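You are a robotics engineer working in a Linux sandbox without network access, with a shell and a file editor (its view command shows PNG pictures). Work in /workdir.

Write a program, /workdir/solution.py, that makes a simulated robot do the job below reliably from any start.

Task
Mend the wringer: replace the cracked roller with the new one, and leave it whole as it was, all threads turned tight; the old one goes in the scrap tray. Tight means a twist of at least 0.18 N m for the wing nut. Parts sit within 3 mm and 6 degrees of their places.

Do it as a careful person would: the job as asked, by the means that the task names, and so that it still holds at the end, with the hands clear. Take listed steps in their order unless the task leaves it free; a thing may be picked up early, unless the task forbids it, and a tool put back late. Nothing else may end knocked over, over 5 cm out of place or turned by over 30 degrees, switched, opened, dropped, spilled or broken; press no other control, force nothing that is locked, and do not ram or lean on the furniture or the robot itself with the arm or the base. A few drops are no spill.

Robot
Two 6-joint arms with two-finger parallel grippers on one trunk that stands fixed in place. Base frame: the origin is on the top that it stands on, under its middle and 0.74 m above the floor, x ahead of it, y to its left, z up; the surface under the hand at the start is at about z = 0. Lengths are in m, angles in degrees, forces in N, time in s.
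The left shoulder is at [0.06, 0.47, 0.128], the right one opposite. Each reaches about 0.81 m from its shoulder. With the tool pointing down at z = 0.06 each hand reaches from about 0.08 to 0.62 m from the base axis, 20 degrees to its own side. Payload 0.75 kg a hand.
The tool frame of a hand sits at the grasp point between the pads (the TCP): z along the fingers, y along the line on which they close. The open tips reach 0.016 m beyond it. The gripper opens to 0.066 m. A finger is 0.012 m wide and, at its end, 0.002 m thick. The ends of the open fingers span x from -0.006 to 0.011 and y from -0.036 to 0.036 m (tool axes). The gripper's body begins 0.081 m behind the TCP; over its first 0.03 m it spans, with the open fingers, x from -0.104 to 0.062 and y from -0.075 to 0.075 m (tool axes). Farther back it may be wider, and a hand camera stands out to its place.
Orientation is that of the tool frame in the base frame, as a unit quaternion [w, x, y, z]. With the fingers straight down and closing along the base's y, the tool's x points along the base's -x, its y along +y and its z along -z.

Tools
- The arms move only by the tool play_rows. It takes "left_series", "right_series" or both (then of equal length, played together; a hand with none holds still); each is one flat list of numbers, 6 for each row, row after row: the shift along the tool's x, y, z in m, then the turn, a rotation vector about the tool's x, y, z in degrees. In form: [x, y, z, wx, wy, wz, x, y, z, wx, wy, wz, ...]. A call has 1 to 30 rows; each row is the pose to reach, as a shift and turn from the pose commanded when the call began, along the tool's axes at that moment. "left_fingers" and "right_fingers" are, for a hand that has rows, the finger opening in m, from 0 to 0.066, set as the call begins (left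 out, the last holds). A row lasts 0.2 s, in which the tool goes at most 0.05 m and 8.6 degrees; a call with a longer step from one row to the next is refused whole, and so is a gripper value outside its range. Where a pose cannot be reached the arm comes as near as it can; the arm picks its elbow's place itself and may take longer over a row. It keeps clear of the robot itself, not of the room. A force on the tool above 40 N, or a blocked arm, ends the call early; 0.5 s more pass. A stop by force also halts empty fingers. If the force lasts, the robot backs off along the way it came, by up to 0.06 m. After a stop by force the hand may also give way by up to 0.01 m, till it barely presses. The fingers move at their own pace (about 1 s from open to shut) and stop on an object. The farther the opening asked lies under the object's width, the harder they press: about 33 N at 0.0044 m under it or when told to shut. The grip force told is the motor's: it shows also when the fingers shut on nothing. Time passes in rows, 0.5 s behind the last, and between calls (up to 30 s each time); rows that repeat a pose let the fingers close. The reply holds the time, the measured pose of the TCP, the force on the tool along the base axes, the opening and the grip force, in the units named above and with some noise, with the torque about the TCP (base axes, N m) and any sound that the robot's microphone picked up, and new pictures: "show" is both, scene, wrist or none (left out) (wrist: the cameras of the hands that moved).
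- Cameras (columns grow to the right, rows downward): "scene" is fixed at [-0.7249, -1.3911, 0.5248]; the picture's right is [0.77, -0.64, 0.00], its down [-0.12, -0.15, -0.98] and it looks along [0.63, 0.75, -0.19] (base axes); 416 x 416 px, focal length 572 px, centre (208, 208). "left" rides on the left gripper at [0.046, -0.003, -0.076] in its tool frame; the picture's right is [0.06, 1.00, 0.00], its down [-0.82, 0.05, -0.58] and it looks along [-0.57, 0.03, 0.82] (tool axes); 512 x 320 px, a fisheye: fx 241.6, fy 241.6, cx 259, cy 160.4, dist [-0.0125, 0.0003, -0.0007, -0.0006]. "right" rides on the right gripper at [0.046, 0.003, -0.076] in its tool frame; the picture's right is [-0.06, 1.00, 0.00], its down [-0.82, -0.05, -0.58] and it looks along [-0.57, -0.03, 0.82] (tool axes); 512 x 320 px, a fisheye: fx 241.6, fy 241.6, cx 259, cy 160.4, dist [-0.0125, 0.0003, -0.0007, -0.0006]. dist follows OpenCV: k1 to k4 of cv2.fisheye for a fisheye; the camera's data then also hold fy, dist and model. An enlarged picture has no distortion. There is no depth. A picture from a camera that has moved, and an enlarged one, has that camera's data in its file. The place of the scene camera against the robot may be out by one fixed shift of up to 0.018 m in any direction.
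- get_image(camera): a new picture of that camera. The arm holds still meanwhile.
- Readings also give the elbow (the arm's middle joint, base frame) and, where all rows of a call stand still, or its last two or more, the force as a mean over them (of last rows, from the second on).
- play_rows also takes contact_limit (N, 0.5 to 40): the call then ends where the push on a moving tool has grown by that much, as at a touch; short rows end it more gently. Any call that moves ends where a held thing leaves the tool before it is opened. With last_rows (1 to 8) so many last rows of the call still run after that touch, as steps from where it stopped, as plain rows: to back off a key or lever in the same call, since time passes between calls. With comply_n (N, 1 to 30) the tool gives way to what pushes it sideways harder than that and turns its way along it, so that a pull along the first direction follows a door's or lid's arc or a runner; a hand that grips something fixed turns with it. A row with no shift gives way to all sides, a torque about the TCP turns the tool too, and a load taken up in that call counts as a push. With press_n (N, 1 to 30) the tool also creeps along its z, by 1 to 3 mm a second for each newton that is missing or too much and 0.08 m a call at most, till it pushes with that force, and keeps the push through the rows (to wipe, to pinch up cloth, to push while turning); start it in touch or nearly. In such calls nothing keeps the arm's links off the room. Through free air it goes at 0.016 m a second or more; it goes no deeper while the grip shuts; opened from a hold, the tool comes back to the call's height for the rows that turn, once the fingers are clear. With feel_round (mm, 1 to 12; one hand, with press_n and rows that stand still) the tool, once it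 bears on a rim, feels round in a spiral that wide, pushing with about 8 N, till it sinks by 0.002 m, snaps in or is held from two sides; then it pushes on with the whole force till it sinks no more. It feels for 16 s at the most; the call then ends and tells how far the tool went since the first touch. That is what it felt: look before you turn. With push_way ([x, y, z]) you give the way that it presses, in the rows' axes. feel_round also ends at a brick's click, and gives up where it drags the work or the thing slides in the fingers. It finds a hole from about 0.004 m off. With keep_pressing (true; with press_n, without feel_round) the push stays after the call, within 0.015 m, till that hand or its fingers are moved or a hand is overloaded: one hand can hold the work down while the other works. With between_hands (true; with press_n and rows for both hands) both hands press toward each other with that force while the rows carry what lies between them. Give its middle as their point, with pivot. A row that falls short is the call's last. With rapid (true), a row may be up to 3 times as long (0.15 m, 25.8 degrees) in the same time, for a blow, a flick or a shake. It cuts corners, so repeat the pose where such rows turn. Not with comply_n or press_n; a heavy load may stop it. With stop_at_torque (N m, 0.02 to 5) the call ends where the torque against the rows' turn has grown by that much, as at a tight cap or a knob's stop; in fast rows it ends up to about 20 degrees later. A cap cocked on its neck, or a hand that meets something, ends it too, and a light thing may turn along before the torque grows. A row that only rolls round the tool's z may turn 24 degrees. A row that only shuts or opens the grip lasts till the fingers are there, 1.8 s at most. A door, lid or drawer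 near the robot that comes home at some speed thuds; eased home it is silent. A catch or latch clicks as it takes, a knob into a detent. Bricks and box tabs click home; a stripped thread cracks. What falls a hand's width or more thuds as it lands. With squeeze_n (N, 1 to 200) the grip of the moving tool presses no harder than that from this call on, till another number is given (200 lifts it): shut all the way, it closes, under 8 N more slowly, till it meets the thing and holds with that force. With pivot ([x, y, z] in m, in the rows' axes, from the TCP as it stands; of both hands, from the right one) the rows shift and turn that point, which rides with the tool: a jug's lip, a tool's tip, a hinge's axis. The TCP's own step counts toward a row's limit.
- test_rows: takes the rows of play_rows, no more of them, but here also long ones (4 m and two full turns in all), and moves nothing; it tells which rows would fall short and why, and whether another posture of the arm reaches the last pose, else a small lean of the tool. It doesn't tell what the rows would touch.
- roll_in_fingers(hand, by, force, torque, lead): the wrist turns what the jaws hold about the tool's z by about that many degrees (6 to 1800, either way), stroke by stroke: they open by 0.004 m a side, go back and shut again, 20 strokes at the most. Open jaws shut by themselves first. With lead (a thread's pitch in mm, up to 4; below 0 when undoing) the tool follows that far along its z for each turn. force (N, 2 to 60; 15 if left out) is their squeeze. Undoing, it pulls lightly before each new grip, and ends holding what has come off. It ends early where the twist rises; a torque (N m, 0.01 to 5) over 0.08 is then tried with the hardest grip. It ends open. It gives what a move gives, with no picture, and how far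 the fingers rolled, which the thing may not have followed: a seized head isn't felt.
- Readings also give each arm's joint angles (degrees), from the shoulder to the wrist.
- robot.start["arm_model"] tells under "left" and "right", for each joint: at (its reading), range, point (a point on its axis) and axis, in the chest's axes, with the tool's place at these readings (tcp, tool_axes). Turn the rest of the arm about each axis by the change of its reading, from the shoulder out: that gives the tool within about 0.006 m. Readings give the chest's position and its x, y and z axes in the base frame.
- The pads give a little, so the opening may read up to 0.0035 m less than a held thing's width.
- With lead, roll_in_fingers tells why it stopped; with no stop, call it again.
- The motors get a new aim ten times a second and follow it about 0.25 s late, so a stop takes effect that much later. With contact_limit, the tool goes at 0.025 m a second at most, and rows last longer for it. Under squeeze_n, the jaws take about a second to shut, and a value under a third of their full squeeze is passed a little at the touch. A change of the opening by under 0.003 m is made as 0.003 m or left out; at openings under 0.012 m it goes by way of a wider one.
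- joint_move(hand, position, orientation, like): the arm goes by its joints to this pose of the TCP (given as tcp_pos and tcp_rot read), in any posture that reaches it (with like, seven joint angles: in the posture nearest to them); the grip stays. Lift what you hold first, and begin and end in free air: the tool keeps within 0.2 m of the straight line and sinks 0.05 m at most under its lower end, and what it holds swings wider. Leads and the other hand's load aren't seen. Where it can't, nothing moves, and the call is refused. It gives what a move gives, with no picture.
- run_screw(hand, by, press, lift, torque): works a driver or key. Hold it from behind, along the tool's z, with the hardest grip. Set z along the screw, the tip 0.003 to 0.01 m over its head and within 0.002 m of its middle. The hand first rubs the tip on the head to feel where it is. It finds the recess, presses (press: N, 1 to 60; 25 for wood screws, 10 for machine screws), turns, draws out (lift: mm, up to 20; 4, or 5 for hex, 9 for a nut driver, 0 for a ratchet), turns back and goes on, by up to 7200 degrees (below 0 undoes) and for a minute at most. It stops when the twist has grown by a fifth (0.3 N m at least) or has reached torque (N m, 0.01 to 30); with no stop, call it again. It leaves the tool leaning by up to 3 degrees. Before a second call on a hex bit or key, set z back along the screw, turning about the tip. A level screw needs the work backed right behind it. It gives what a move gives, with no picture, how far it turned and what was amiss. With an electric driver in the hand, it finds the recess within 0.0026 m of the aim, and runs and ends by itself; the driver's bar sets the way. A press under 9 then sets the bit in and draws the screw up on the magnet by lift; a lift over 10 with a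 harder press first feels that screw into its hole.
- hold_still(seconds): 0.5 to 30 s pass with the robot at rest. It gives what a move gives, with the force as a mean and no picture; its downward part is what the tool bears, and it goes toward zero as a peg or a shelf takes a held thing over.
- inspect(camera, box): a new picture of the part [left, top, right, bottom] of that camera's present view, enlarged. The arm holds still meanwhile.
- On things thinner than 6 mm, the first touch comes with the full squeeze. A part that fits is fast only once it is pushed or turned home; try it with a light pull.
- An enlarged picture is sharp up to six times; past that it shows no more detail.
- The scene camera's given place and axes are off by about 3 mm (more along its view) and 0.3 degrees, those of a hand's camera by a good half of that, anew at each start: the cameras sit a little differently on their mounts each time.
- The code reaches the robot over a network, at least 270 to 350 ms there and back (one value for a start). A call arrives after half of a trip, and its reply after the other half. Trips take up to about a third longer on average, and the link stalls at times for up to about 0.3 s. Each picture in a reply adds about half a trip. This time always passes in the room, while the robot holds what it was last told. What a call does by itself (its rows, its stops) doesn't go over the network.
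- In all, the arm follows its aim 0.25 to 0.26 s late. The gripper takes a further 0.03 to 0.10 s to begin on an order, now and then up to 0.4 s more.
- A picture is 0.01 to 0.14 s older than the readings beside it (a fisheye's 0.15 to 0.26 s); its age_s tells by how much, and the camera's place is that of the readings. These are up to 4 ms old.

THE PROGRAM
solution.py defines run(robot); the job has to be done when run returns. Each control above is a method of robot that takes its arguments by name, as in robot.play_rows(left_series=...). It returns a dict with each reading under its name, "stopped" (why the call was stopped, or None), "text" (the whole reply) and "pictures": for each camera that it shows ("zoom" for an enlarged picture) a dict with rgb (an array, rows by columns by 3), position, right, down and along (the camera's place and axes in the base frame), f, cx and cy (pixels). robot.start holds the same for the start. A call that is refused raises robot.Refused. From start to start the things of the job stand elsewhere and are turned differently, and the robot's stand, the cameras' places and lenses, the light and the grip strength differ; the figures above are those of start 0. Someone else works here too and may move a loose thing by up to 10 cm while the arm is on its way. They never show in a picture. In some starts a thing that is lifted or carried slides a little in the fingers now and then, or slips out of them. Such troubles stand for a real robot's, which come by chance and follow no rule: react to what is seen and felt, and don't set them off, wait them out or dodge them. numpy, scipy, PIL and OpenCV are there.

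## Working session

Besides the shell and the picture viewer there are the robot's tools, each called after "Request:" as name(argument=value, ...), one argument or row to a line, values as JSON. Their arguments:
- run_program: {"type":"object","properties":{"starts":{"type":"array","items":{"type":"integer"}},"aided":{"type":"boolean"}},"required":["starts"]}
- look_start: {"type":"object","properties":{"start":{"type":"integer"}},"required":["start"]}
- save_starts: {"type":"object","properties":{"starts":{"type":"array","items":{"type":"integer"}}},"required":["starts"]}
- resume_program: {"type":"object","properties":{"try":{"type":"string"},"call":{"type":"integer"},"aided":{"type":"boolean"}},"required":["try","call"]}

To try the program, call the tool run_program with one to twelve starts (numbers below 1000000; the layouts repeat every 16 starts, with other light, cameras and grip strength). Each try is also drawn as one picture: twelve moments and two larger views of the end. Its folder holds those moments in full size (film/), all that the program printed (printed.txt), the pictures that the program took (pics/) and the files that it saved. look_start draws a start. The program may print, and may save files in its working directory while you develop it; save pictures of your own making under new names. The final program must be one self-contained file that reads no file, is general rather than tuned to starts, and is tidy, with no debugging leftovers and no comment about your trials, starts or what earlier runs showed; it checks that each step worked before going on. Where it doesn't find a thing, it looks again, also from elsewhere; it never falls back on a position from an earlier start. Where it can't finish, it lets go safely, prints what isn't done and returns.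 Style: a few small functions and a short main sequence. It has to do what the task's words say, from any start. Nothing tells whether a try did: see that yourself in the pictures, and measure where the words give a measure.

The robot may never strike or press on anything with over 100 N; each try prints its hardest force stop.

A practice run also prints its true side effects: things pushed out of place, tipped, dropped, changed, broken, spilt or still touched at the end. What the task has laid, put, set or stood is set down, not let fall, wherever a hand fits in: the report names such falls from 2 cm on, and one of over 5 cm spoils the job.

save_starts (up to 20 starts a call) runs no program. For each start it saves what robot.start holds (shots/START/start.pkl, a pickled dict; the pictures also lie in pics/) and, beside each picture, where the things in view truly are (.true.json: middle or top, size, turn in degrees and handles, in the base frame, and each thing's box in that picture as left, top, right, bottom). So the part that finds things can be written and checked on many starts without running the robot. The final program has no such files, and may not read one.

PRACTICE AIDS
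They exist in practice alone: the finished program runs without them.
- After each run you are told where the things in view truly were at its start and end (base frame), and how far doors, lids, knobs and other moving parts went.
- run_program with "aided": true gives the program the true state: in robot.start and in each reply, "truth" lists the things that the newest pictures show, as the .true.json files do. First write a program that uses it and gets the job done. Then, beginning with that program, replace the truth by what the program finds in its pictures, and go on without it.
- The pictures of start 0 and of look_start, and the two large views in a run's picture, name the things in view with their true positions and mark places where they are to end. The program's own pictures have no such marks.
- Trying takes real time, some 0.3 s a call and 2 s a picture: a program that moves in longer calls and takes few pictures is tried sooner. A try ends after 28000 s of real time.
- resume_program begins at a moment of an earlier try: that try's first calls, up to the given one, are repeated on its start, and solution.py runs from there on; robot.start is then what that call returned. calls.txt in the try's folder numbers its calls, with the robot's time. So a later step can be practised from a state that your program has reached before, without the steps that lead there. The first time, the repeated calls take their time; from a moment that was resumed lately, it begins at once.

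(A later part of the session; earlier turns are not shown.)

Request:
run_program(
  starts=[16,18,19,20,22,23,25,26,27,28,30,31],
  aided=true,
)

```text
start 16: the program ran to its end; ended at 642 s after 356 calls; force stops 0; side effects: wr bearing1 is still touched; picture: runs/020_start16/film.png
truly, at the start (base frame, m): new roller middle [0.311, 0.174, 0.028], turned 35.0 degrees; pressure bar middle [0.31, -0.06, 0.165], turned -90.0 degrees; sprung bearing middle [0.31, 0.071, 0.13], turned -90.0 degrees; sprung bearing middle [0.31, -0.192, 0.13], turned -90.0 degrees; wing nut middle [0.31, 0.1, 0.184], turned -90.0 degrees; wing nut middle [0.31, -0.22, 0.184], turned -90.0 degrees; cracked roller middle [0.31, -0.06, 0.102], turned -90.0 degrees; scrap top [0.36, -0.39, 0.004], turned -90.0 degrees; wringer handwheel middle [0.31, -0.09, 0.057], turned to 0.0 degrees (shut 0.0, open 360.0); roller cradle middle [0.379, 0.241, 0.021], turned 1.0 degrees; wringer leaflet middle [0.587, -0.032, 0.133], turned -95.0 degrees; scrap tray middle [0.36, -0.39, 0.015], turned -90.0 degrees
truly, at the end (base frame, m): new roller middle [0.311, 0.174, 0.028], turned 35.0 degrees; pressure bar middle [0.131, -0.118, 0.008], turned -90.0 degrees; sprung bearing middle [0.131, 0.139, 0.026], turned -85.0 degrees; sprung bearing middle [0.351, -0.499, 0.039], turned -79.0 degrees; wing nut middle [0.169, 0.219, 0.011], turned -90.0 degrees; wing nut middle [0.252, -0.518, 0.011], turned -91.0 degrees; cracked roller middle [0.31, -0.06, 0.102], turned -90.0 degrees; scrap top [0.36, -0.39, 0.004], turned -90.0 degrees; scrap tray middle [0.36, -0.39, 0.015], turned -90.0 degrees; roller cradle middle [0.379, 0.241, 0.021], turned 1.0 degrees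; wringer handwheel middle [0.31, -0.09, 0.057], turned to 0.0 degrees (shut 0.0, open 360.0)
truly, parts that move: wringer handwheel turns from 0 (shut) to 360 (open) degrees: 0 at the start, 0 to 0 on the way, 0 at the end
reached step 5 calls 356 real 630 s cpu 45
the right bearing cannot be made out in the hand @ 341 | the right bearing cannot be made out in the hand @ 344 | the right bearing cannot be made out in the hand @ 347 | the right bearing cannot be made out in the hand @ 350 | the right bearing cannot be made out in the hand @ 353 | the right bearing cannot be made out in the hand @ 356 | Traceback (most recent call last): | sol.Trouble: the right bearing could not be moved

start 18: the program ran to its end; ended at 465 s after 239 calls; force stops 0; side effects: wr nut1 is still touched; picture: runs/020_start18/film.png
truly, at the start (base frame, m): new roller middle [0.285, 0.117, 0.028], turned -135.0 degrees; pressure bar middle [0.31, -0.11, 0.165], turned -90.0 degrees; sprung bearing middle [0.31, 0.021, 0.13], turned -90.0 degrees; sprung bearing middle [0.31, -0.242, 0.13], turned -90.0 degrees; wing nut middle [0.31, 0.05, 0.184], turned -90.0 degrees; wing nut middle [0.31, -0.27, 0.184], turned -90.0 degrees; cracked roller middle [0.31, -0.11, 0.102], turned -90.0 degrees; scrap top [0.36, -0.44, 0.004], turned -90.0 degrees; wringer handwheel middle [0.31, -0.14, 0.057], turned to 0.0 degrees (shut 0.0, open 360.0); wringer leaflet middle [0.535, -0.097, 0.133], turned -84.0 degrees; roller cradle middle [0.317, 0.201, 0.021], turned 6.0 degrees; scrap tray middle [0.36, -0.44, 0.015], turned -90.0 degrees
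truly, at the end (base frame, m): new roller middle [0.285, 0.117, 0.028], turned -135.0 degrees; pressure bar middle [0.31, -0.11, 0.165], turned -90.0 degrees; sprung bearing middle [0.31, 0.021, 0.13], turned -90.0 degrees; sprung bearing middle [0.31, -0.242, 0.13], turned -90.0 degrees; wing nut middle [0.133, 0.129, 0.011], turned -89.0 degrees; wing nut middle [0.31, -0.27, 0.191], turned 79.0 degrees; cracked roller middle [0.31, -0.11, 0.102], turned -90.0 degrees; scrap top [0.36, -0.44, 0.004], turned -90.0 degrees; wringer handwheel middle [0.31, -0.14, 0.057], turned to 0.0 degrees (shut 0.0, open 360.0); roller cradle middle [0.317, 0.201, 0.021], turned 6.0 degrees; scrap tray middle [0.36, -0.44, 0.015], turned -90.0 degrees; wringer leaflet middle [0.535, -0.097, 0.133], turned -84.0 degrees
truly, parts that move: wringer handwheel turns from 0 (shut) to 360 (open) degrees: 0 at the start, 0 to 0 on the way, 0 at the end
reached step 2 calls 239 real 454 s cpu 35
Traceback (most recent call last): | sol.Trouble: the right hand was stopped: None

start 19: the program ran to its end; ended at 456 s after 234 calls; force stops 0; side effects: none; picture: runs/020_start19/film.png
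truly, at the start (base frame, m): new roller middle [0.259, 0.102, 0.023], turned -157.0 degrees; pressure bar middle [0.31, -0.11, 0.165], turned -90.0 degrees; sprung bearing middle [0.31, 0.021, 0.13], turned -90.0 degrees; sprung bearing middle [0.31, -0.242, 0.13], turned -90.0 degrees; wing nut middle [0.31, 0.05, 0.184], turned -90.0 degrees; wing nut middle [0.31, -0.27, 0.184], turned -90.0 degrees; cracked roller middle [0.31, -0.11, 0.102], turned -90.0 degrees; scrap top [0.36, -0.44, 0.004], turned -90.0 degrees; wringer handwheel middle [0.31, -0.14, 0.057], turned to 0.0 degrees (shut 0.0, open 360.0); wringer leaflet middle [0.583, -0.108, 0.133], turned -88.0 degrees; roller cradle middle [0.291, 0.218, 0.021], turned 21.0 degrees; scrap tray middle [0.36, -0.44, 0.015], turned -90.0 degrees
truly, at the end (base frame, m): new roller middle [0.259, 0.102, 0.023], turned -157.0 degrees; pressure bar middle [0.31, -0.11, 0.165], turned -90.0 degrees; sprung bearing middle [0.31, 0.021, 0.13], turned -90.0 degrees; sprung bearing middle [0.31, -0.242, 0.13], turned -90.0 degrees; wing nut middle [0.09, 0.167, 0.011], turned -90.0 degrees; wing nut middle [0.31, -0.27, 0.191], turned 84.0 degrees; cracked roller middle [0.31, -0.11, 0.102], turned -90.0 degrees; scrap top [0.36, -0.44, 0.004], turned -90.0 degrees; wringer handwheel middle [0.31, -0.14, 0.057], turned to 0.0 degrees (shut 0.0, open 360.0); roller cradle middle [0.291, 0.218, 0.021], turned 21.0 degrees; scrap tray middle [0.36, -0.44, 0.015], turned -90.0 degrees; wringer leaflet middle [0.583, -0.108, 0.133], turned -88.0 degrees
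truly, parts that move: wringer handwheel turns from 0 (shut) to 360 (open) degrees: 0 at the start, 0 to 0 on the way, 0 at the end
reached step 2 calls 234 real 451 s cpu 35
Traceback (most recent call last): | sol.Lost: the right wing nut has slipped out of the fingers

start 20: the program ran to its end; ended at 968 s after 497 calls; force stops 0; side effects: none; picture: runs/020_start20/film.png
truly, at the start (base frame, m): new roller middle [0.14, 0.133, 0.023], turned 45.0 degrees; pressure bar middle [0.26, -0.01, 0.165], turned -90.0 degrees; sprung bearing middle [0.26, 0.122, 0.13], turned -90.0 degrees; wing nut middle [0.26, 0.15, 0.184], turned -90.0 degrees; wing nut middle [0.26, -0.17, 0.184], turned -90.0 degrees; cracked roller middle [0.26, -0.01, 0.102], turned -90.0 degrees; scrap top [0.31, -0.34, 0.004], turned -90.0 degrees; wringer handwheel middle [0.26, -0.04, 0.057], turned to 0.0 degrees (shut 0.0, open 360.0); scrap tray middle [0.31, -0.34, 0.015], turned -90.0 degrees; wringer leaflet middle [0.508, 0.092, 0.133], turned -79.0 degrees; roller cradle middle [0.195, 0.255, 0.021], turned 15.0 degrees
truly, at the end (base frame, m): new roller middle [0.259, -0.009, 0.102], turned -90.0 degrees; pressure bar middle [0.261, -0.009, 0.165], turned -90.0 degrees; sprung bearing middle [0.26, 0.122, 0.13], turned -90.0 degrees; sprung bearing middle [0.26, -0.142, 0.13], turned -90.0 degrees; wing nut middle [0.202, 0.348, 0.011], turned -89.0 degrees; wing nut middle [0.142, -0.21, 0.011], turned -90.0 degrees; cracked roller middle [0.313, -0.341, 0.027], turned 0.0 degrees; scrap top [0.31, -0.34, 0.004], turned -90.0 degrees; wringer handwheel middle [0.26, -0.04, 0.057], turned to 0.0 degrees (shut 0.0, open 360.0); wringer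 leaflet middle [0.508, 0.092, 0.133], turned -79.0 degrees; scrap tray middle [0.31, -0.34, 0.015], turned -90.0 degrees; roller cradle middle [0.195, 0.255, 0.021], turned 15.0 degrees
truly, parts that move: wringer handwheel turns from 0 (shut) to 360 (open) degrees: 0 at the start, 0 to 0 on the way, 0 at the end
reached step 11 calls 497 real 893 s cpu 56
no hand can move the left wing nut @ 497 | no hand can move the left wing nut @ 497 | no hand can move the left wing nut @ 497 | no hand can move the left wing nut @ 497 | no hand can move the left wing nut @ 497 | no hand can move the left wing nut @ 497 | Traceback (most recent call last): | sol.Trouble: the left wing nut could not be moved

start 22: the program ran to its end; ended at 543 s after 274 calls; force stops 0; side effects: none; picture: runs/020_start22/film.png
truly, at the start (base frame, m): new roller middle [0.228, 0.06, 0.023], turned 83.0 degrees; pressure bar middle [0.31, -0.06, 0.165], turned -90.0 degrees; sprung bearing middle [0.31, 0.071, 0.13], turned -90.0 degrees; sprung bearing middle [0.31, -0.192, 0.13], turned -90.0 degrees; wing nut middle [0.31, 0.1, 0.184], turned -90.0 degrees; wing nut middle [0.31, -0.22, 0.184], turned -90.0 degrees; cracked roller middle [0.31, -0.06, 0.102], turned -90.0 degrees; scrap top [0.36, -0.39, 0.004], turned -90.0 degrees; wringer handwheel middle [0.31, -0.09, 0.057], turned to 0.0 degrees (shut 0.0, open 360.0); roller cradle middle [0.35, 0.24, 0.021], turned 0.0 degrees; wringer leaflet middle [0.586, -0.103, 0.133], turned -95.0 degrees; scrap tray middle [0.36, -0.39, 0.015], turned -90.0 degrees
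truly, at the end (base frame, m): new roller middle [0.228, 0.06, 0.023], turned 83.0 degrees; pressure bar middle [0.31, -0.06, 0.165], turned -90.0 degrees; wing nut middle [0.151, 0.181, 0.011], turned -90.0 degrees; wing nut middle [0.151, -0.28, 0.011], turned -90.0 degrees; cracked roller middle [0.31, -0.06, 0.102], turned -90.0 degrees; scrap top [0.36, -0.39, 0.004], turned -90.0 degrees; roller cradle middle [0.35, 0.24, 0.021], turned 0.0 degrees; scrap tray middle [0.36, -0.39, 0.015], turned -90.0 degrees; wringer handwheel middle [0.31, -0.09, 0.057], turned to 0.0 degrees (shut 0.0, open 360.0)
truly, parts that move: wringer handwheel turns from 0 (shut) to 360 (open) degrees: 0 at the start, 0 to 0 on the way, 0 at the end
reached step 3 calls 274 real 535 s cpu 39
Traceback (most recent call last): | ValueError: min() iterable argument is empty

start 23: the program ran to its end; ended at 693 s after 357 calls; force stops 0; side effects: none; picture: runs/020_start23/film.png
truly, at the start (base frame, m): new roller middle [0.154, 0.143, 0.023], turned 25.0 degrees; pressure bar middle [0.31, -0.06, 0.165], turned -90.0 degrees; sprung bearing middle [0.31, 0.071, 0.13], turned -90.0 degrees; sprung bearing middle [0.31, -0.192, 0.13], turned -90.0 degrees; wing nut middle [0.31, 0.1, 0.184], turned -90.0 degrees; wing nut middle [0.31, -0.22, 0.184], turned -90.0 degrees; cracked roller middle [0.31, -0.06, 0.102], turned -90.0 degrees; scrap top [0.36, -0.39, 0.004], turned -90.0 degrees; wringer handwheel middle [0.31, -0.09, 0.057], turned to 0.0 degrees (shut 0.0, open 360.0); roller cradle middle [0.295, 0.236, 0.021], turned -14.0 degrees; wringer leaflet middle [0.59, -0.028, 0.133], turned -95.0 degrees; scrap tray middle [0.36,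 -0.39, 0.015], turned -90.0 degrees
truly, at the end (base frame, m): new roller middle [0.154, 0.143, 0.023], turned 25.0 degrees; pressure bar middle [0.132, -0.139, 0.008], turned -90.0 degrees; sprung bearing middle [0.092, 0.299, 0.026], turned -90.0 degrees; sprung bearing middle [0.451, -0.276, 0.026], turned -90.0 degrees; wing nut middle [0.091, 0.217, 0.011], turned -90.0 degrees; wing nut middle [0.253, -0.516, 0.011], turned -90.0 degrees; cracked roller middle [0.309, -0.062, 0.102], turned -90.0 degrees; scrap top [0.36, -0.39, 0.004], turned -90.0 degrees; scrap tray middle [0.36, -0.39, 0.015], turned -90.0 degrees; roller cradle middle [0.295, 0.236, 0.021], turned -14.0 degrees; wringer handwheel middle [0.31, -0.09, 0.057], turned to 0.0 degrees (shut 0.0, open 360.0)
truly, parts that move: wringer handwheel turns from 0 (shut) to 360 (open) degrees: 0 at the start, 0 to 0 on the way, 0 at the end
reached step 6 calls 357 real 666 s cpu 55
no hand can move the cracked roller @ 357 | no hand can move the cracked roller @ 357 | no hand can move the cracked roller @ 357 | no hand can move the cracked roller @ 357 | no hand can move the cracked roller @ 357 | no hand can move the cracked roller @ 357 | Traceback (most recent call last): | sol.Trouble: the cracked roller could not be moved

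start 25: the program ran to its end; ended at 789 s after 413 calls; force stops 0; side effects: wr bearing0 is still touched; picture: runs/020_start25/film.png
truly, at the start (base frame, m): new roller middle [0.232, 0.054, 0.023], turned 86.0 degrees; pressure bar middle [0.31, -0.06, 0.165], turned -90.0 degrees; sprung bearing middle [0.31, 0.071, 0.13], turned -90.0 degrees; sprung bearing middle [0.31, -0.192, 0.13], turned -90.0 degrees; wing nut middle [0.31, 0.1, 0.184], turned -90.0 degrees; wing nut middle [0.31, -0.22, 0.184], turned -90.0 degrees; cracked roller middle [0.31, -0.06, 0.102], turned -90.0 degrees; scrap top [0.36, -0.39, 0.004], turned -90.0 degrees; wringer handwheel middle [0.31, -0.09, 0.057], turned to 0.0 degrees (shut 0.0, open 360.0); wringer leaflet middle [0.509, -0.089, 0.133], turned -92.0 degrees; roller cradle middle [0.35, 0.24, 0.021], turned 0.0 degrees; scrap tray middle [0.36, -0.39, 0.015], turned -90.0 degrees
truly, at the end (base frame, m): new roller middle [0.31, -0.059, 0.102], turned 90.0 degrees; pressure bar middle [0.132, -0.119, 0.008], turned -90.0 degrees; sprung bearing middle [0.309, 0.074, 0.167], turned -90.0 degrees; sprung bearing middle [0.29, -0.5, 0.026], turned -90.0 degrees; wing nut middle [0.15, 0.177, 0.011], turned -90.0 degrees; wing nut middle [0.231, -0.519, 0.011], turned -90.0 degrees; cracked roller middle [0.363, -0.39, 0.027], turned 180.0 degrees; scrap top [0.36, -0.39, 0.004], turned -90.0 degrees; wringer handwheel middle [0.31, -0.09, 0.057], turned to 0.0 degrees (shut 0.0, open 360.0); roller cradle middle [0.35, 0.24, 0.021], turned 0.0 degrees; wringer leaflet middle [0.509, -0.089, 0.133], turned -92.0 degrees; scrap tray middle [0.36, -0.39, 0.015], turned -90.0 degrees
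truly, parts that move: wringer handwheel turns from 0 (shut) to 360 (open) degrees: 0 at the start, 0 to 0 on the way, 0 at the end
reached step 8 calls 413 real 768 s cpu 55
the left bearing cannot be made out in the hand @ 398 | the left bearing cannot be made out in the hand @ 401 | the left bearing cannot be made out in the hand @ 404 | the left bearing cannot be made out in the hand @ 407 | the left bearing cannot be made out in the hand @ 410 | the left bearing cannot be made out in the hand @ 413 | Traceback (most recent call last): | sol.Trouble: the left bearing could not be moved

start 26: the program ran to its end; ended at 490 s after 254 calls; force stops 0; side effects: none; picture: runs/020_start26/film.png
truly, at the start (base frame, m): new roller middle [0.289, 0.228, 0.029], turned 122.0 degrees; pressure bar middle [0.31, -0.06, 0.165], turned -90.0 degrees; sprung bearing middle [0.31, 0.071, 0.13], turned -90.0 degrees; sprung bearing middle [0.31, -0.192, 0.13], turned -90.0 degrees; wing nut middle [0.31, 0.1, 0.184], turned -90.0 degrees; wing nut middle [0.31, -0.22, 0.184], turned -90.0 degrees; cracked roller middle [0.31, -0.06, 0.102], turned -90.0 degrees; scrap top [0.36, -0.39, 0.004], turned -90.0 degrees; wringer handwheel middle [0.31, -0.09, 0.057], turned to 0.0 degrees (shut 0.0, open 360.0); roller cradle middle [0.321, 0.277, 0.021], turned -2.0 degrees; wringer leaflet middle [0.565, -0.039, 0.133], turned -98.0 degrees; scrap tray middle [0.36, -0.39, 0.015], turned -90.0 degrees
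truly, at the end (base frame, m): new roller middle [0.289, 0.228, 0.029], turned 122.0 degrees; pressure bar middle [0.31, -0.06, 0.165], turned -90.0 degrees; sprung bearing middle [0.31, 0.071, 0.13], turned -90.0 degrees; wing nut middle [0.132, 0.199, 0.011], turned -89.0 degrees; wing nut middle [0.31, -0.22, 0.191], turned 59.0 degrees; cracked roller middle [0.31, -0.06, 0.102], turned -90.0 degrees; scrap top [0.36, -0.39, 0.004], turned -90.0 degrees; wringer handwheel middle [0.31, -0.09, 0.057], turned to 0.0 degrees (shut 0.0, open 360.0); roller cradle middle [0.321, 0.277, 0.021], turned -2.0 degrees; scrap tray middle [0.36, -0.39, 0.015], turned -90.0 degrees; wringer leaflet middle [0.565, -0.039, 0.133], turned -98.0 degrees
truly, parts that move: wringer handwheel turns from 0 (shut) to 360 (open) degrees: 0 at the start, 0 to 0 on the way, 0 at the end
reached step 2 calls 254 real 485 s cpu 36
Traceback (most recent call last): | sol.Lost: the right wing nut has slipped out of the fingers

start 27: the program ran to its end; ended at 367 s after 225 calls; force stops 0; side effects: none; picture: runs/020_start27/film.png
truly, at the start (base frame, m): new roller middle [0.226, 0.201, 0.031], turned -33.0 degrees; pressure bar middle [0.31, -0.11, 0.165], turned -90.0 degrees; sprung bearing middle [0.31, 0.021, 0.13], turned -90.0 degrees; wing nut middle [0.31, 0.05, 0.184], turned -90.0 degrees; wing nut middle [0.31, -0.27, 0.184], turned -90.0 degrees; cracked roller middle [0.31, -0.11, 0.102], turned -90.0 degrees; scrap top [0.36, -0.44, 0.004], turned -90.0 degrees; wringer handwheel middle [0.31, -0.14, 0.057], turned to 0.0 degrees (shut 0.0, open 360.0); wringer leaflet middle [0.492, -0.12, 0.133], turned -91.0 degrees; roller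 cradle middle [0.28, 0.219, 0.021], turned 11.0 degrees; scrap tray middle [0.36, -0.44, 0.015], turned -90.0 degrees
truly, at the end (base frame, m): new roller middle [0.226, 0.201, 0.031], turned -33.0 degrees; pressure bar middle [0.31, -0.11, 0.165], turned -90.0 degrees; sprung bearing middle [0.31, 0.021, 0.13], turned -90.0 degrees; wing nut middle [0.31, 0.05, 0.184], turned -90.0 degrees; wing nut middle [0.31, -0.27, 0.184], turned -90.0 degrees; cracked roller middle [0.31, -0.11, 0.102], turned -90.0 degrees; scrap top [0.36, -0.44, 0.004], turned -90.0 degrees; wringer handwheel middle [0.31, -0.14, 0.057], turned to 0.0 degrees (shut 0.0, open 360.0); roller cradle middle [0.28, 0.219, 0.021], turned 11.0 degrees; wringer leaflet middle [0.492, -0.12, 0.133], turned -91.0 degrees; scrap tray middle [0.36, -0.44, 0.015], turned -90.0 degrees
truly, parts that move: wringer handwheel turns from 0 (shut) to 360 (open) degrees: 0 at the start, 0 to 0 on the way, 0 at the end
reached step 1 calls 225 real 401 s cpu 37
Traceback (most recent call last): | sol.Trouble: the left wing nut does not come off

start 28: the program ran to its end; ended at 43 s after 19 calls; force stops 0; side effects: none; picture: runs/020_start28/film.png
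truly, at the start (base frame, m): new roller middle [0.204, 0.224, 0.031], turned -15.0 degrees; pressure bar middle [0.31, -0.06, 0.165], turned -90.0 degrees; sprung bearing middle [0.31, 0.071, 0.13], turned -90.0 degrees; sprung bearing middle [0.31, -0.192, 0.13], turned -90.0 degrees; wing nut middle [0.31, 0.1, 0.184], turned -90.0 degrees; wing nut middle [0.31, -0.22, 0.184], turned -90.0 degrees; cracked roller middle [0.31, -0.06, 0.102], turned -90.0 degrees; scrap top [0.36, -0.39, 0.004], turned -90.0 degrees; wringer handwheel middle [0.31, -0.09, 0.057], turned to 0.0 degrees (shut 0.0, open 360.0); wringer leaflet middle [0.512, -0.072, 0.133], turned -83.0 degrees; roller cradle middle [0.259, 0.221, 0.021], turned 10.0 degrees; scrap tray middle [0.36, -0.39, 0.015], turned -90.0 degrees
truly, at the end (base frame, m): new roller middle [0.204, 0.224, 0.031], turned -15.0 degrees; pressure bar middle [0.31, -0.06, 0.165], turned -90.0 degrees; sprung bearing middle [0.31, 0.071, 0.13], turned -90.0 degrees; sprung bearing middle [0.31, -0.192, 0.13], turned -90.0 degrees; wing nut middle [0.31, 0.1, 0.184], turned -90.0 degrees; wing nut middle [0.31, -0.22, 0.184], turned -90.0 degrees; cracked roller middle [0.31, -0.06, 0.102], turned -90.0 degrees; scrap top [0.36, -0.39, 0.004], turned -90.0 degrees; scrap tray middle [0.36, -0.39, 0.015], turned -90.0 degrees; roller cradle middle [0.259, 0.221, 0.021], turned 10.0 degrees; wringer handwheel middle [0.31, -0.09, 0.057], turned to 0.0 degrees (shut 0.0, open 360.0); wringer leaflet middle [0.512, -0.072, 0.133], turned -83.0 degrees
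truly, parts that move: wringer handwheel turns from 0 (shut) to 360 (open) degrees: 0 at the start, 0 to 0 on the way, 0 at the end
reached step 0 calls 19 real 45 s cpu 7
Traceback (most recent call last): | sol.Trouble: the left camera does not make out the wringer

start 30: the program ran to its end; ended at 360 s after 176 calls; force stops 0; side effects: none; picture: runs/020_start30/film.png
truly, at the start (base frame, m): new roller middle [0.2, 0.159, 0.027], turned -141.0 degrees; pressure bar middle [0.31, -0.01, 0.165], turned -90.0 degrees; sprung bearing middle [0.31, 0.121, 0.13], turned -90.0 degrees; sprung bearing middle [0.31, -0.142, 0.13], turned -90.0 degrees; wing nut middle [0.31, 0.15, 0.184], turned -90.0 degrees; wing nut middle [0.31, -0.17, 0.184], turned -90.0 degrees; cracked roller middle [0.31, -0.01, 0.102], turned -90.0 degrees; scrap top [0.36, -0.34, 0.004], turned -90.0 degrees; wringer handwheel middle [0.31, -0.04, 0.057], turned to 0.0 degrees (shut 0.0, open 360.0); roller cradle middle [0.249, 0.254, 0.021], turned 5.0 degrees; wringer leaflet middle [0.565, -0.018, 0.133], turned -103.0 degrees; scrap tray middle [0.36, -0.34, 0.015], turned -90.0 degrees
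truly, at the end (base frame, m): new roller middle [0.2, 0.159, 0.027], turned -141.0 degrees; pressure bar middle [0.31, -0.01, 0.165], turned -90.0 degrees; sprung bearing middle [0.31, 0.121, 0.13], turned -90.0 degrees; sprung bearing middle [0.31, -0.142, 0.13], turned -90.0 degrees; wing nut middle [0.197, 0.331, 0.011], turned -111.0 degrees; wing nut middle [0.31, -0.17, 0.184], turned -90.0 degrees; cracked roller middle [0.31, -0.01, 0.102], turned -90.0 degrees; scrap top [0.36, -0.34, 0.004], turned -90.0 degrees; scrap tray middle [0.36, -0.34, 0.015], turned -90.0 degrees; roller cradle middle [0.249, 0.254, 0.021], turned 5.0 degrees; wringer handwheel middle [0.31, -0.04, 0.057], turned to 0.0 degrees (shut 0.0, open 360.0)
truly, parts that move: wringer handwheel turns from 0 (shut) to 360 (open) degrees: 0 at the start, 0 to 0 on the way, 0 at the end
reached step 1 calls 176 real 370 s cpu 39
the left wing nut has slipped out of the fingers @ 152 | Traceback (most recent call last): | sol.Lost: the left wing nut has slipped out of the fingers | During handling of the above exception, another exception occurred: | Traceback (most recent call last): | sol.Trouble: the left wing nut is nowhere to be seen

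start 31: the program ran to its end; ended at 890 s after 474 calls; force stops 0; side effects: wr bearing1 is still touched; picture: runs/020_start31/film.png
truly, at the start (base frame, m): new roller middle [0.137, 0.283, 0.031], turned 33.0 degrees; pressure bar middle [0.26, 0.09, 0.165], turned -90.0 degrees; sprung bearing middle [0.26, -0.042, 0.13], turned -90.0 degrees; wing nut middle [0.26, 0.25, 0.184], turned -90.0 degrees; wing nut middle [0.26, -0.07, 0.184], turned -90.0 degrees; cracked roller middle [0.26, 0.09, 0.102], turned -90.0 degrees; scrap top [0.31, -0.24, 0.004], turned -90.0 degrees; roller cradle middle [0.199, 0.312, 0.021], turned 2.0 degrees; wringer handwheel middle [0.26, 0.06, 0.057], turned to 0.0 degrees (shut 0.0, open 360.0); wringer leaflet middle [0.482, 0.083, 0.133], turned -91.0 degrees; scrap tray middle [0.31, -0.24, 0.015], turned -90.0 degrees
truly, at the end (base frame, m): new roller middle [0.259, 0.09, 0.102], turned -90.0 degrees; pressure bar middle [0.239, 0.55, 0.008], turned -59.0 degrees; sprung bearing middle [0.261, 0.222, 0.13], turned -90.0 degrees; sprung bearing middle [0.26, -0.046, 0.167], turned -88.0 degrees; wing nut middle [0.143, 0.169, 0.011], turned -90.0 degrees; wing nut middle [0.144, -0.109, 0.011], turned -90.0 degrees; cracked roller middle [0.315, -0.238, 0.027], turned 179.0 degrees; scrap top [0.311, -0.239, 0.004], turned -90.0 degrees; wringer handwheel middle [0.26, 0.06, 0.057], turned to 0.0 degrees (shut 0.0, open 360.0); wringer leaflet middle [0.482, 0.083, 0.133], turned -91.0 degrees; scrap tray middle [0.311, -0.239, 0.015], turned -90.0 degrees; roller cradle middle [0.198, 0.312, 0.021], turned 2.0 degrees
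truly, parts that move: wringer handwheel turns from 0 (shut) to 360 (open) degrees: 0 at the start, 0 to 0 on the way, 0 at the end
reached step 9 calls 474 real 833 s cpu 58
the right bearing cannot be made out in the hand @ 459 | the right bearing cannot be made out in the hand @ 462 | the right bearing cannot be made out in the hand @ 465 | the right bearing cannot be made out in the hand @ 468 | the right bearing cannot be made out in the hand @ 471 | the right bearing cannot be made out in the hand @ 474 | Traceback (most recent call last): | sol.Trouble: the right bearing could not be moved
```

```bash
cd /workdir; ls; ls dev dev/src runs | head -120; wc -l dev/src/*.py
```

```text
dev
pics
runs
shots
solution.py
start0
dev:
__pycache__
build.py
dbg.py
exp.py
final.py
hand.py
kin.py
lay.py
m.png
m_left.png
m_right.png
m_scene.png
meas.py
mock.py
model.py
mont.py
mv.py
nutfit.py
old
rec.py
refine.py
show.py
sol.py
src
t1.py
t10.py
t11.py
t12.py
t13.py
t14.py
t2.py
t3.py
t4.py
t5.py
t6.py
t7.py
t8.py
t9.py
truth.py
vis.py

dev/src:
a_geometry.py
b_shapes.py
c_vision.py
d_arm.py
e_bench.py
f_moves.py
g_job.py

runs:
002_start6
003_start11
003_start2
003_start8
004_start1
005_start8
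006_start8
007_start8
008_start8
009_start8
010_start8
011_start8
012_start8
013_start8
014_start8
015_start8
016_start8
017_start11
017_start14
017_start5
017_start7
018_start5
019_start1
019_start11
019_start14
019_start5
020_start16
020_start18
020_start19
020_start20
020_start22
020_start23
020_start25
020_start26
020_start27
020_start28
020_start30
020_start31
   95 dev/src/a_geometry.py
  177 dev/src/b_shapes.py
  218 dev/src/c_vision.py
  274 dev/src/d_arm.py
  100 dev/src/e_bench.py
  248 dev/src/f_moves.py
  189 dev/src/g_job.py
 1301 total
```

```bash
cd /workdir; cat dev/src/a_geometry.py dev/src/b_shapes.py
```

```text
"""Mend the wringer: take it apart, scrap the cracked roller, fit the new one, build it up again.

Lengths are in mm and angles in degrees. The world frame is the wringer's: its origin lies on the
table under the wringer's middle, y runs along the rollers away from the handwheel, and z is up.
Things are found by fitting the outlines of their known shapes to the hand cameras' pictures; the
same fits on the wringer's frame calibrate the arms.
"""
from functools import lru_cache
from itertools import islice, product

import cv2
import numpy as np
from numpy.linalg import inv, norm
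from scipy import ndimage
from scipy.linalg import block_diag
from scipy.spatial import ConvexHull
from scipy.spatial.transform import Rotation


class Trouble(Exception):
    """A step did not work."""


class Lost(Trouble):
    """A part is not where it was."""


# ---------------------------------------------------------------- poses

def rot(vector):
    return Rotation.from_rotvec(np.array(vector, float), degrees=True).as_matrix()


def rotvec(R):
    return Rotation.from_matrix(R).as_rotvec(degrees=True)


def pose(position=(0, 0, 0), R=np.eye(3)):
    T = np.eye(4)
    T[:3, :3], T[:3, 3] = R, position
    return T


def from_axes(position, axes):
    """Pose from a position in metres and three rounded axes."""
    U, _, V = np.linalg.svd(np.transpose(axes))
    return pose(np.multiply(position, 1000), U @ V)


def twist(x):
    return pose(x[:3], rot(x[3:]))


def upright(position, yaw=0):
    return pose(position, rot([0, 0, yaw]))


def down(position, yaw=0, lean=0):
    """Tool pose with the fingers down; its camera looks toward yaw, and lean swings the tips that way."""
    return pose(position, rot([0, 0, yaw]) @ rot([0, 180 - lean, 0]))


def apply(T, points):
    return np.asarray(points) @ T[:3, :3].T + T[:3, 3]


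def gap(A, B):
    """Shift and turn from B to A, in world axes."""
    return np.r_[A[:3, 3] - B[:3, 3], rotvec(A[:3, :3] @ B[:3, :3].T)]


def nudge(T, step):
    return pose(T[:3, 3] + step[:3], rot(step[3:]) @ T[:3, :3])


def raised(T, height):
    return pose([0, 0, height]) @ T


def backed(T, distance):
    return T @ pose([0, 0, -distance])


def heading(T):
    return np.degrees(np.arctan2(-T[0, 1], T[1, 1]))


def wrap(angle, period=360):
    return (angle + period / 2) % period - period / 2


def unit(v):
    return v / np.maximum(norm(v, axis=-1, keepdims=True), 1e-9)


# ---------------------------------------------------------------- shapes

# Logarithms of red/green, blue/green and green.
COLOURS = dict(table=(-.13, .07, 5.1), wood=(.26, -.38, 5.0), brass=(.27, -.62, 4.7), red=(.81, -.11, 4.3),
               cream=(.04, -.13, 5.3), cracked=(.28, -.35, 4.6), finger=(.04, -.05, 3.8), label=(.15, -.5, 4.95),
               green=(-.27, -.19, 4.3), steel=(0, -.02, 4.9), brown=(.25, -.1, 3.9), paper=(.04, -.06, 5.3),
               any=(.04, -.05, 5.0))


class Solid:
    """A convex body of one colour."""

    def __init__(self, colour, points):
        self.colour, self.points = colour, np.array(points, float)
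        hull = ConvexHull(self.points)
        self.faces, normals = hull.simplices, hull.equations[:, :3]
        self.planes = np.unique(hull.equations.round(6) + 0.0, axis=0)
        self.middle = self.points.mean(0)
        self.extent = np.abs(self.points - self.middle).max(0)
        self.edges = np.array([[*self.points[np.delete(face, k)], normals[i], normals[j]]
                               for i, face in enumerate(self.faces) for k, j in enumerate(hull.neighbors[i])
                               if j > i and normals[i] @ normals[j] < .99999])

    def hit(self, origin, rays):
        """Distance along each ray to the body."""
        distance, m = np.full(len(rays), np.inf), self.middle - origin
        near = np.flatnonzero(m @ m - (rays @ m) ** 2 < self.extent @ self.extent)
        slope = rays[near] @ self.planes[:, :3].T + 1e-12
        t = -(self.planes[:, :3] @ origin + self.planes[:, 3]) / slope
        enter, leave = np.where(slope < 0, t, 0).max(1), np.where(slope > 0, t, np.inf).min(1)
        distance[near] = np.where((0 < enter) & (enter < leave), enter, np.inf)
        return distance


def box(colour, xs, ys, zs):
    return Solid(colour, [(x, y, z) for x in xs for y in ys for z in zs])


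def prism(colour, axis, span, corners):
    return Solid(colour, [np.insert(np.array(c, float), axis, h) for h in span for c in corners])


def lathe(colour, axis, centre, profile):
    angle = np.radians(np.arange(0, 360, 12))
    ring = np.c_[np.cos(angle), np.sin(angle)]
    return Solid(colour, np.vstack([np.insert(centre + r * ring, axis, h, axis=1) for h, r in profile]))


STUD_Y, STUD_TOP, BAR_TOP, PITCH = 160, 184.5, 173, 1.25


def frame_shape():
    solids = [Solid('green', [(a * (55 - c), b * (175.3 - c), z) for a in (1, -1) for b in (1, -1)
                              for c, z in ((0, 0), (0, 5.1), (1.5, 6.6))]),
              box('label', (-49.2, -32.7), (-45, 45), (6.6, 6.9)),
              lathe('cream', 1, (0, 55.3), [(-115, 21), (-113, 23.2), (113, 23.2), (115, 21)]),
              lathe('green', 1, (0, 55.3), [(-179, 43), (-181, 45), (-187.5, 45), (-189.5, 43)])]
    for s in (1, -1):
        cheek = (118 * s, 142 * s)
        for f in (1, -1):
            solids += [prism('green', 1, cheek, np.multiply([(12.5, 6.6), (46, 6.6), (26, 96.5), (12.5, 96.5)], (f, 1))),
                       prism('green', 1, cheek, np.multiply([(12.5, 96.5), (26, 96.5), (22, 127.5), (16.5, 127.5),
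                                                             (12.5, 121.5)], (f, 1))),
                       prism('green', 1, (118 * s, 121 * s), np.multiply([(8.5, 96.5), (16.5, 96.5), (16.5, 127.5),
                                                                            (8.5, 119)], (f, 1))),
                       lathe('steel', 2, (40 * f, 95 * s), [(6.6, 7.5), (7.6, 7.5)])]
        solids += [prism('green', 0, (-20, 20), np.multiply([(142, 6.6), (156.6, 6.6), (156.6, 127.5), (144.5, 127.5),
                                                             (142, 123.5)], (s, 1))),
                   box('green', (-12.5, 12.5), cheek, (6.6, 96.5)),
                   lathe('green', 2, (0, STUD_Y * s), [(6.6, 11.3), (127, 11.3), (157, 7.6)]),
                   lathe('steel', 2, (0, STUD_Y * s), [(157, 4), (STUD_TOP - 1.5, 4), (STUD_TOP, 2.7)])]
    return solids


def nut_shape():
    wing = [(7, 1.5), (16, 3), (23, 12), (21.5, 22), (15, 22), (7, 10)]
    return [lathe('brass', 2, (0, 0), [(0, 9), (10, 9)]), lathe('brass', 2, (0, 0), [(10, 4.3), (10.05, 4.3)]),
            *(prism('brass', 0, (-2.2, 2.2), np.multiply(wing, (s, 1))) for s in (1, -1))]


def bar_shape():
    return [box('wood', (-17, 17), (-180, 180), (-8, 8))]


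def bearing_shape():
    return [box('brown', (-12, 12), (-10, 10), (0, 26)), lathe('steel', 2, (0, 0), [(26, 8.3), (50.5, 8.3)]),
            lathe('steel', 2, (0, 0), [(50.5, 9), (52, 9)])]


def roller_shape(colour):
    return [lathe(colour, 1, (0, 0), [(-115, 21), (-113, 23), (113, 23), (115, 21)]),
            lathe('steel', 1, (0, 0), [(-139.5, 5), (139.5, 5)])]


def tray_shape():
    return [box('red', (-55, 55), (-165, 165), (0, 4)),
            *(box('red', (52 * s, 55 * s), (-165, 165), (4, 30)) for s in (1, -1)),
            *(box('red', (-55, 55), (162 * s, 165 * s), (4, 30)) for s in (1, -1))]


def cradle_shape():
    return [box('wood', (-30, 30), (-145, 145), (0, 8)),
            *(box('wood', (-20, 20), (122 * s, 134 * s), (8, 42)) for s in (1, -1))]


def leaflet_shape():
    return [prism('paper', 1, (-210, 210), [(-96.5, 0), (-95.5, 0), (56, 265)]), box('paper', (-95, 96.5), (-210, 210), (0, 1))]


def robot_shape():
    """The mast and the arms' feet, in the robot's base frame."""
    return [lathe('finger', 2, (0, 0), [(0, 50), (130, 48), (600, 20)]),
            *(lathe('finger', 2, (60, 470 * s), [(0, 105), (20, 105), (170, 60)]) for s in (1, -1))]


def finger_shape(opening):
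    corners = np.array([(-1.9, 0, 16), (7.8, 0, 16), (-1.9, 2.9, 16), (7.8, 2.9, 16),
                        (-27.5, 7, -55), (22, 7, -55), (-27.5, 34, -55), (22, 34, -55)]) + (0, opening / 2, 0)
    return [Solid('finger', corners * (1, s, 1)) for s in (1, -1)]


def hand_shape(opening):
    return [*finger_shape(opening),
            *(box('finger', (-28, 22), (s * opening / 2, s * (opening / 2 + 36)), (-81, -55)) for s in (1, -1)),
            box('finger', (-32, 32), (-75, 75), (-108, -81)), box('finger', (30, 62), (-18, 18), (-105, -64)),
            box('finger', (-104, -32), (-34, 34), (-160, -100)), box('finger', (-36, 36), (-36, 36), (-230, -108))]


def skin(solids, spacing):
    """Points over the surfaces of the solids."""
    points = []
    for solid in solids:
        for corners in solid.points[solid.faces]:
            n = int(norm(corners - np.roll(corners, 1, 0), axis=1).max() / spacing) + 1
            i, j = np.tril_indices(n + 1)
            points.append(np.c_[n - i, i - j, j] / n @ corners)
    points = np.vstack(points)
    return points[np.unique((points / spacing * 1.5).round(), axis=0, return_index=True)[1]]


@lru_cache
def hand_points(opening):
    return np.vstack([skin(finger_shape(opening), 7), skin(hand_shape(opening)[2:], 14)])


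class Thing:
    """Solids at a pose T. On the table it lies in one of its rests, turned by about one of its yaws."""
    rests = [np.eye(4)]

    def __init__(self, solids, T=np.eye(4), yaws=range(-90, 90, 5)):
        self.solids, self.T, self.yaws = solids, T, yaws

    def at(self, T):
        return Thing(self.solids, T)


def clear_of(points, things, margin):
    """Whether all the points keep the margin from the things."""
    for thing in things:
        local = apply(inv(thing.T), points)
        low, high = local.min(0) - margin, local.max(0) + margin
        for solid in thing.solids:
            if ((low < solid.middle + solid.extent) & (solid.middle - solid.extent < high)).all():
                near = local[(np.abs(local - solid.middle) < solid.extent + margin).all(1)]
                if (near @ solid.planes[:, :3].T + solid.planes[:, 3] < margin).all(1).any():
                    return False
    return True


def cast(things, origin, rays):
    """Distance to the first solid on each ray, and its number (-1 for none)."""
    distances = np.array([solid.hit(apply(inv(thing.T), origin), rays @ thing.T[:3, :3])
                          for thing in things for solid in thing.solids])
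    nearest = distances.min(0)
    return nearest, np.where(np.isfinite(nearest), distances.argmin(0), -1)
```

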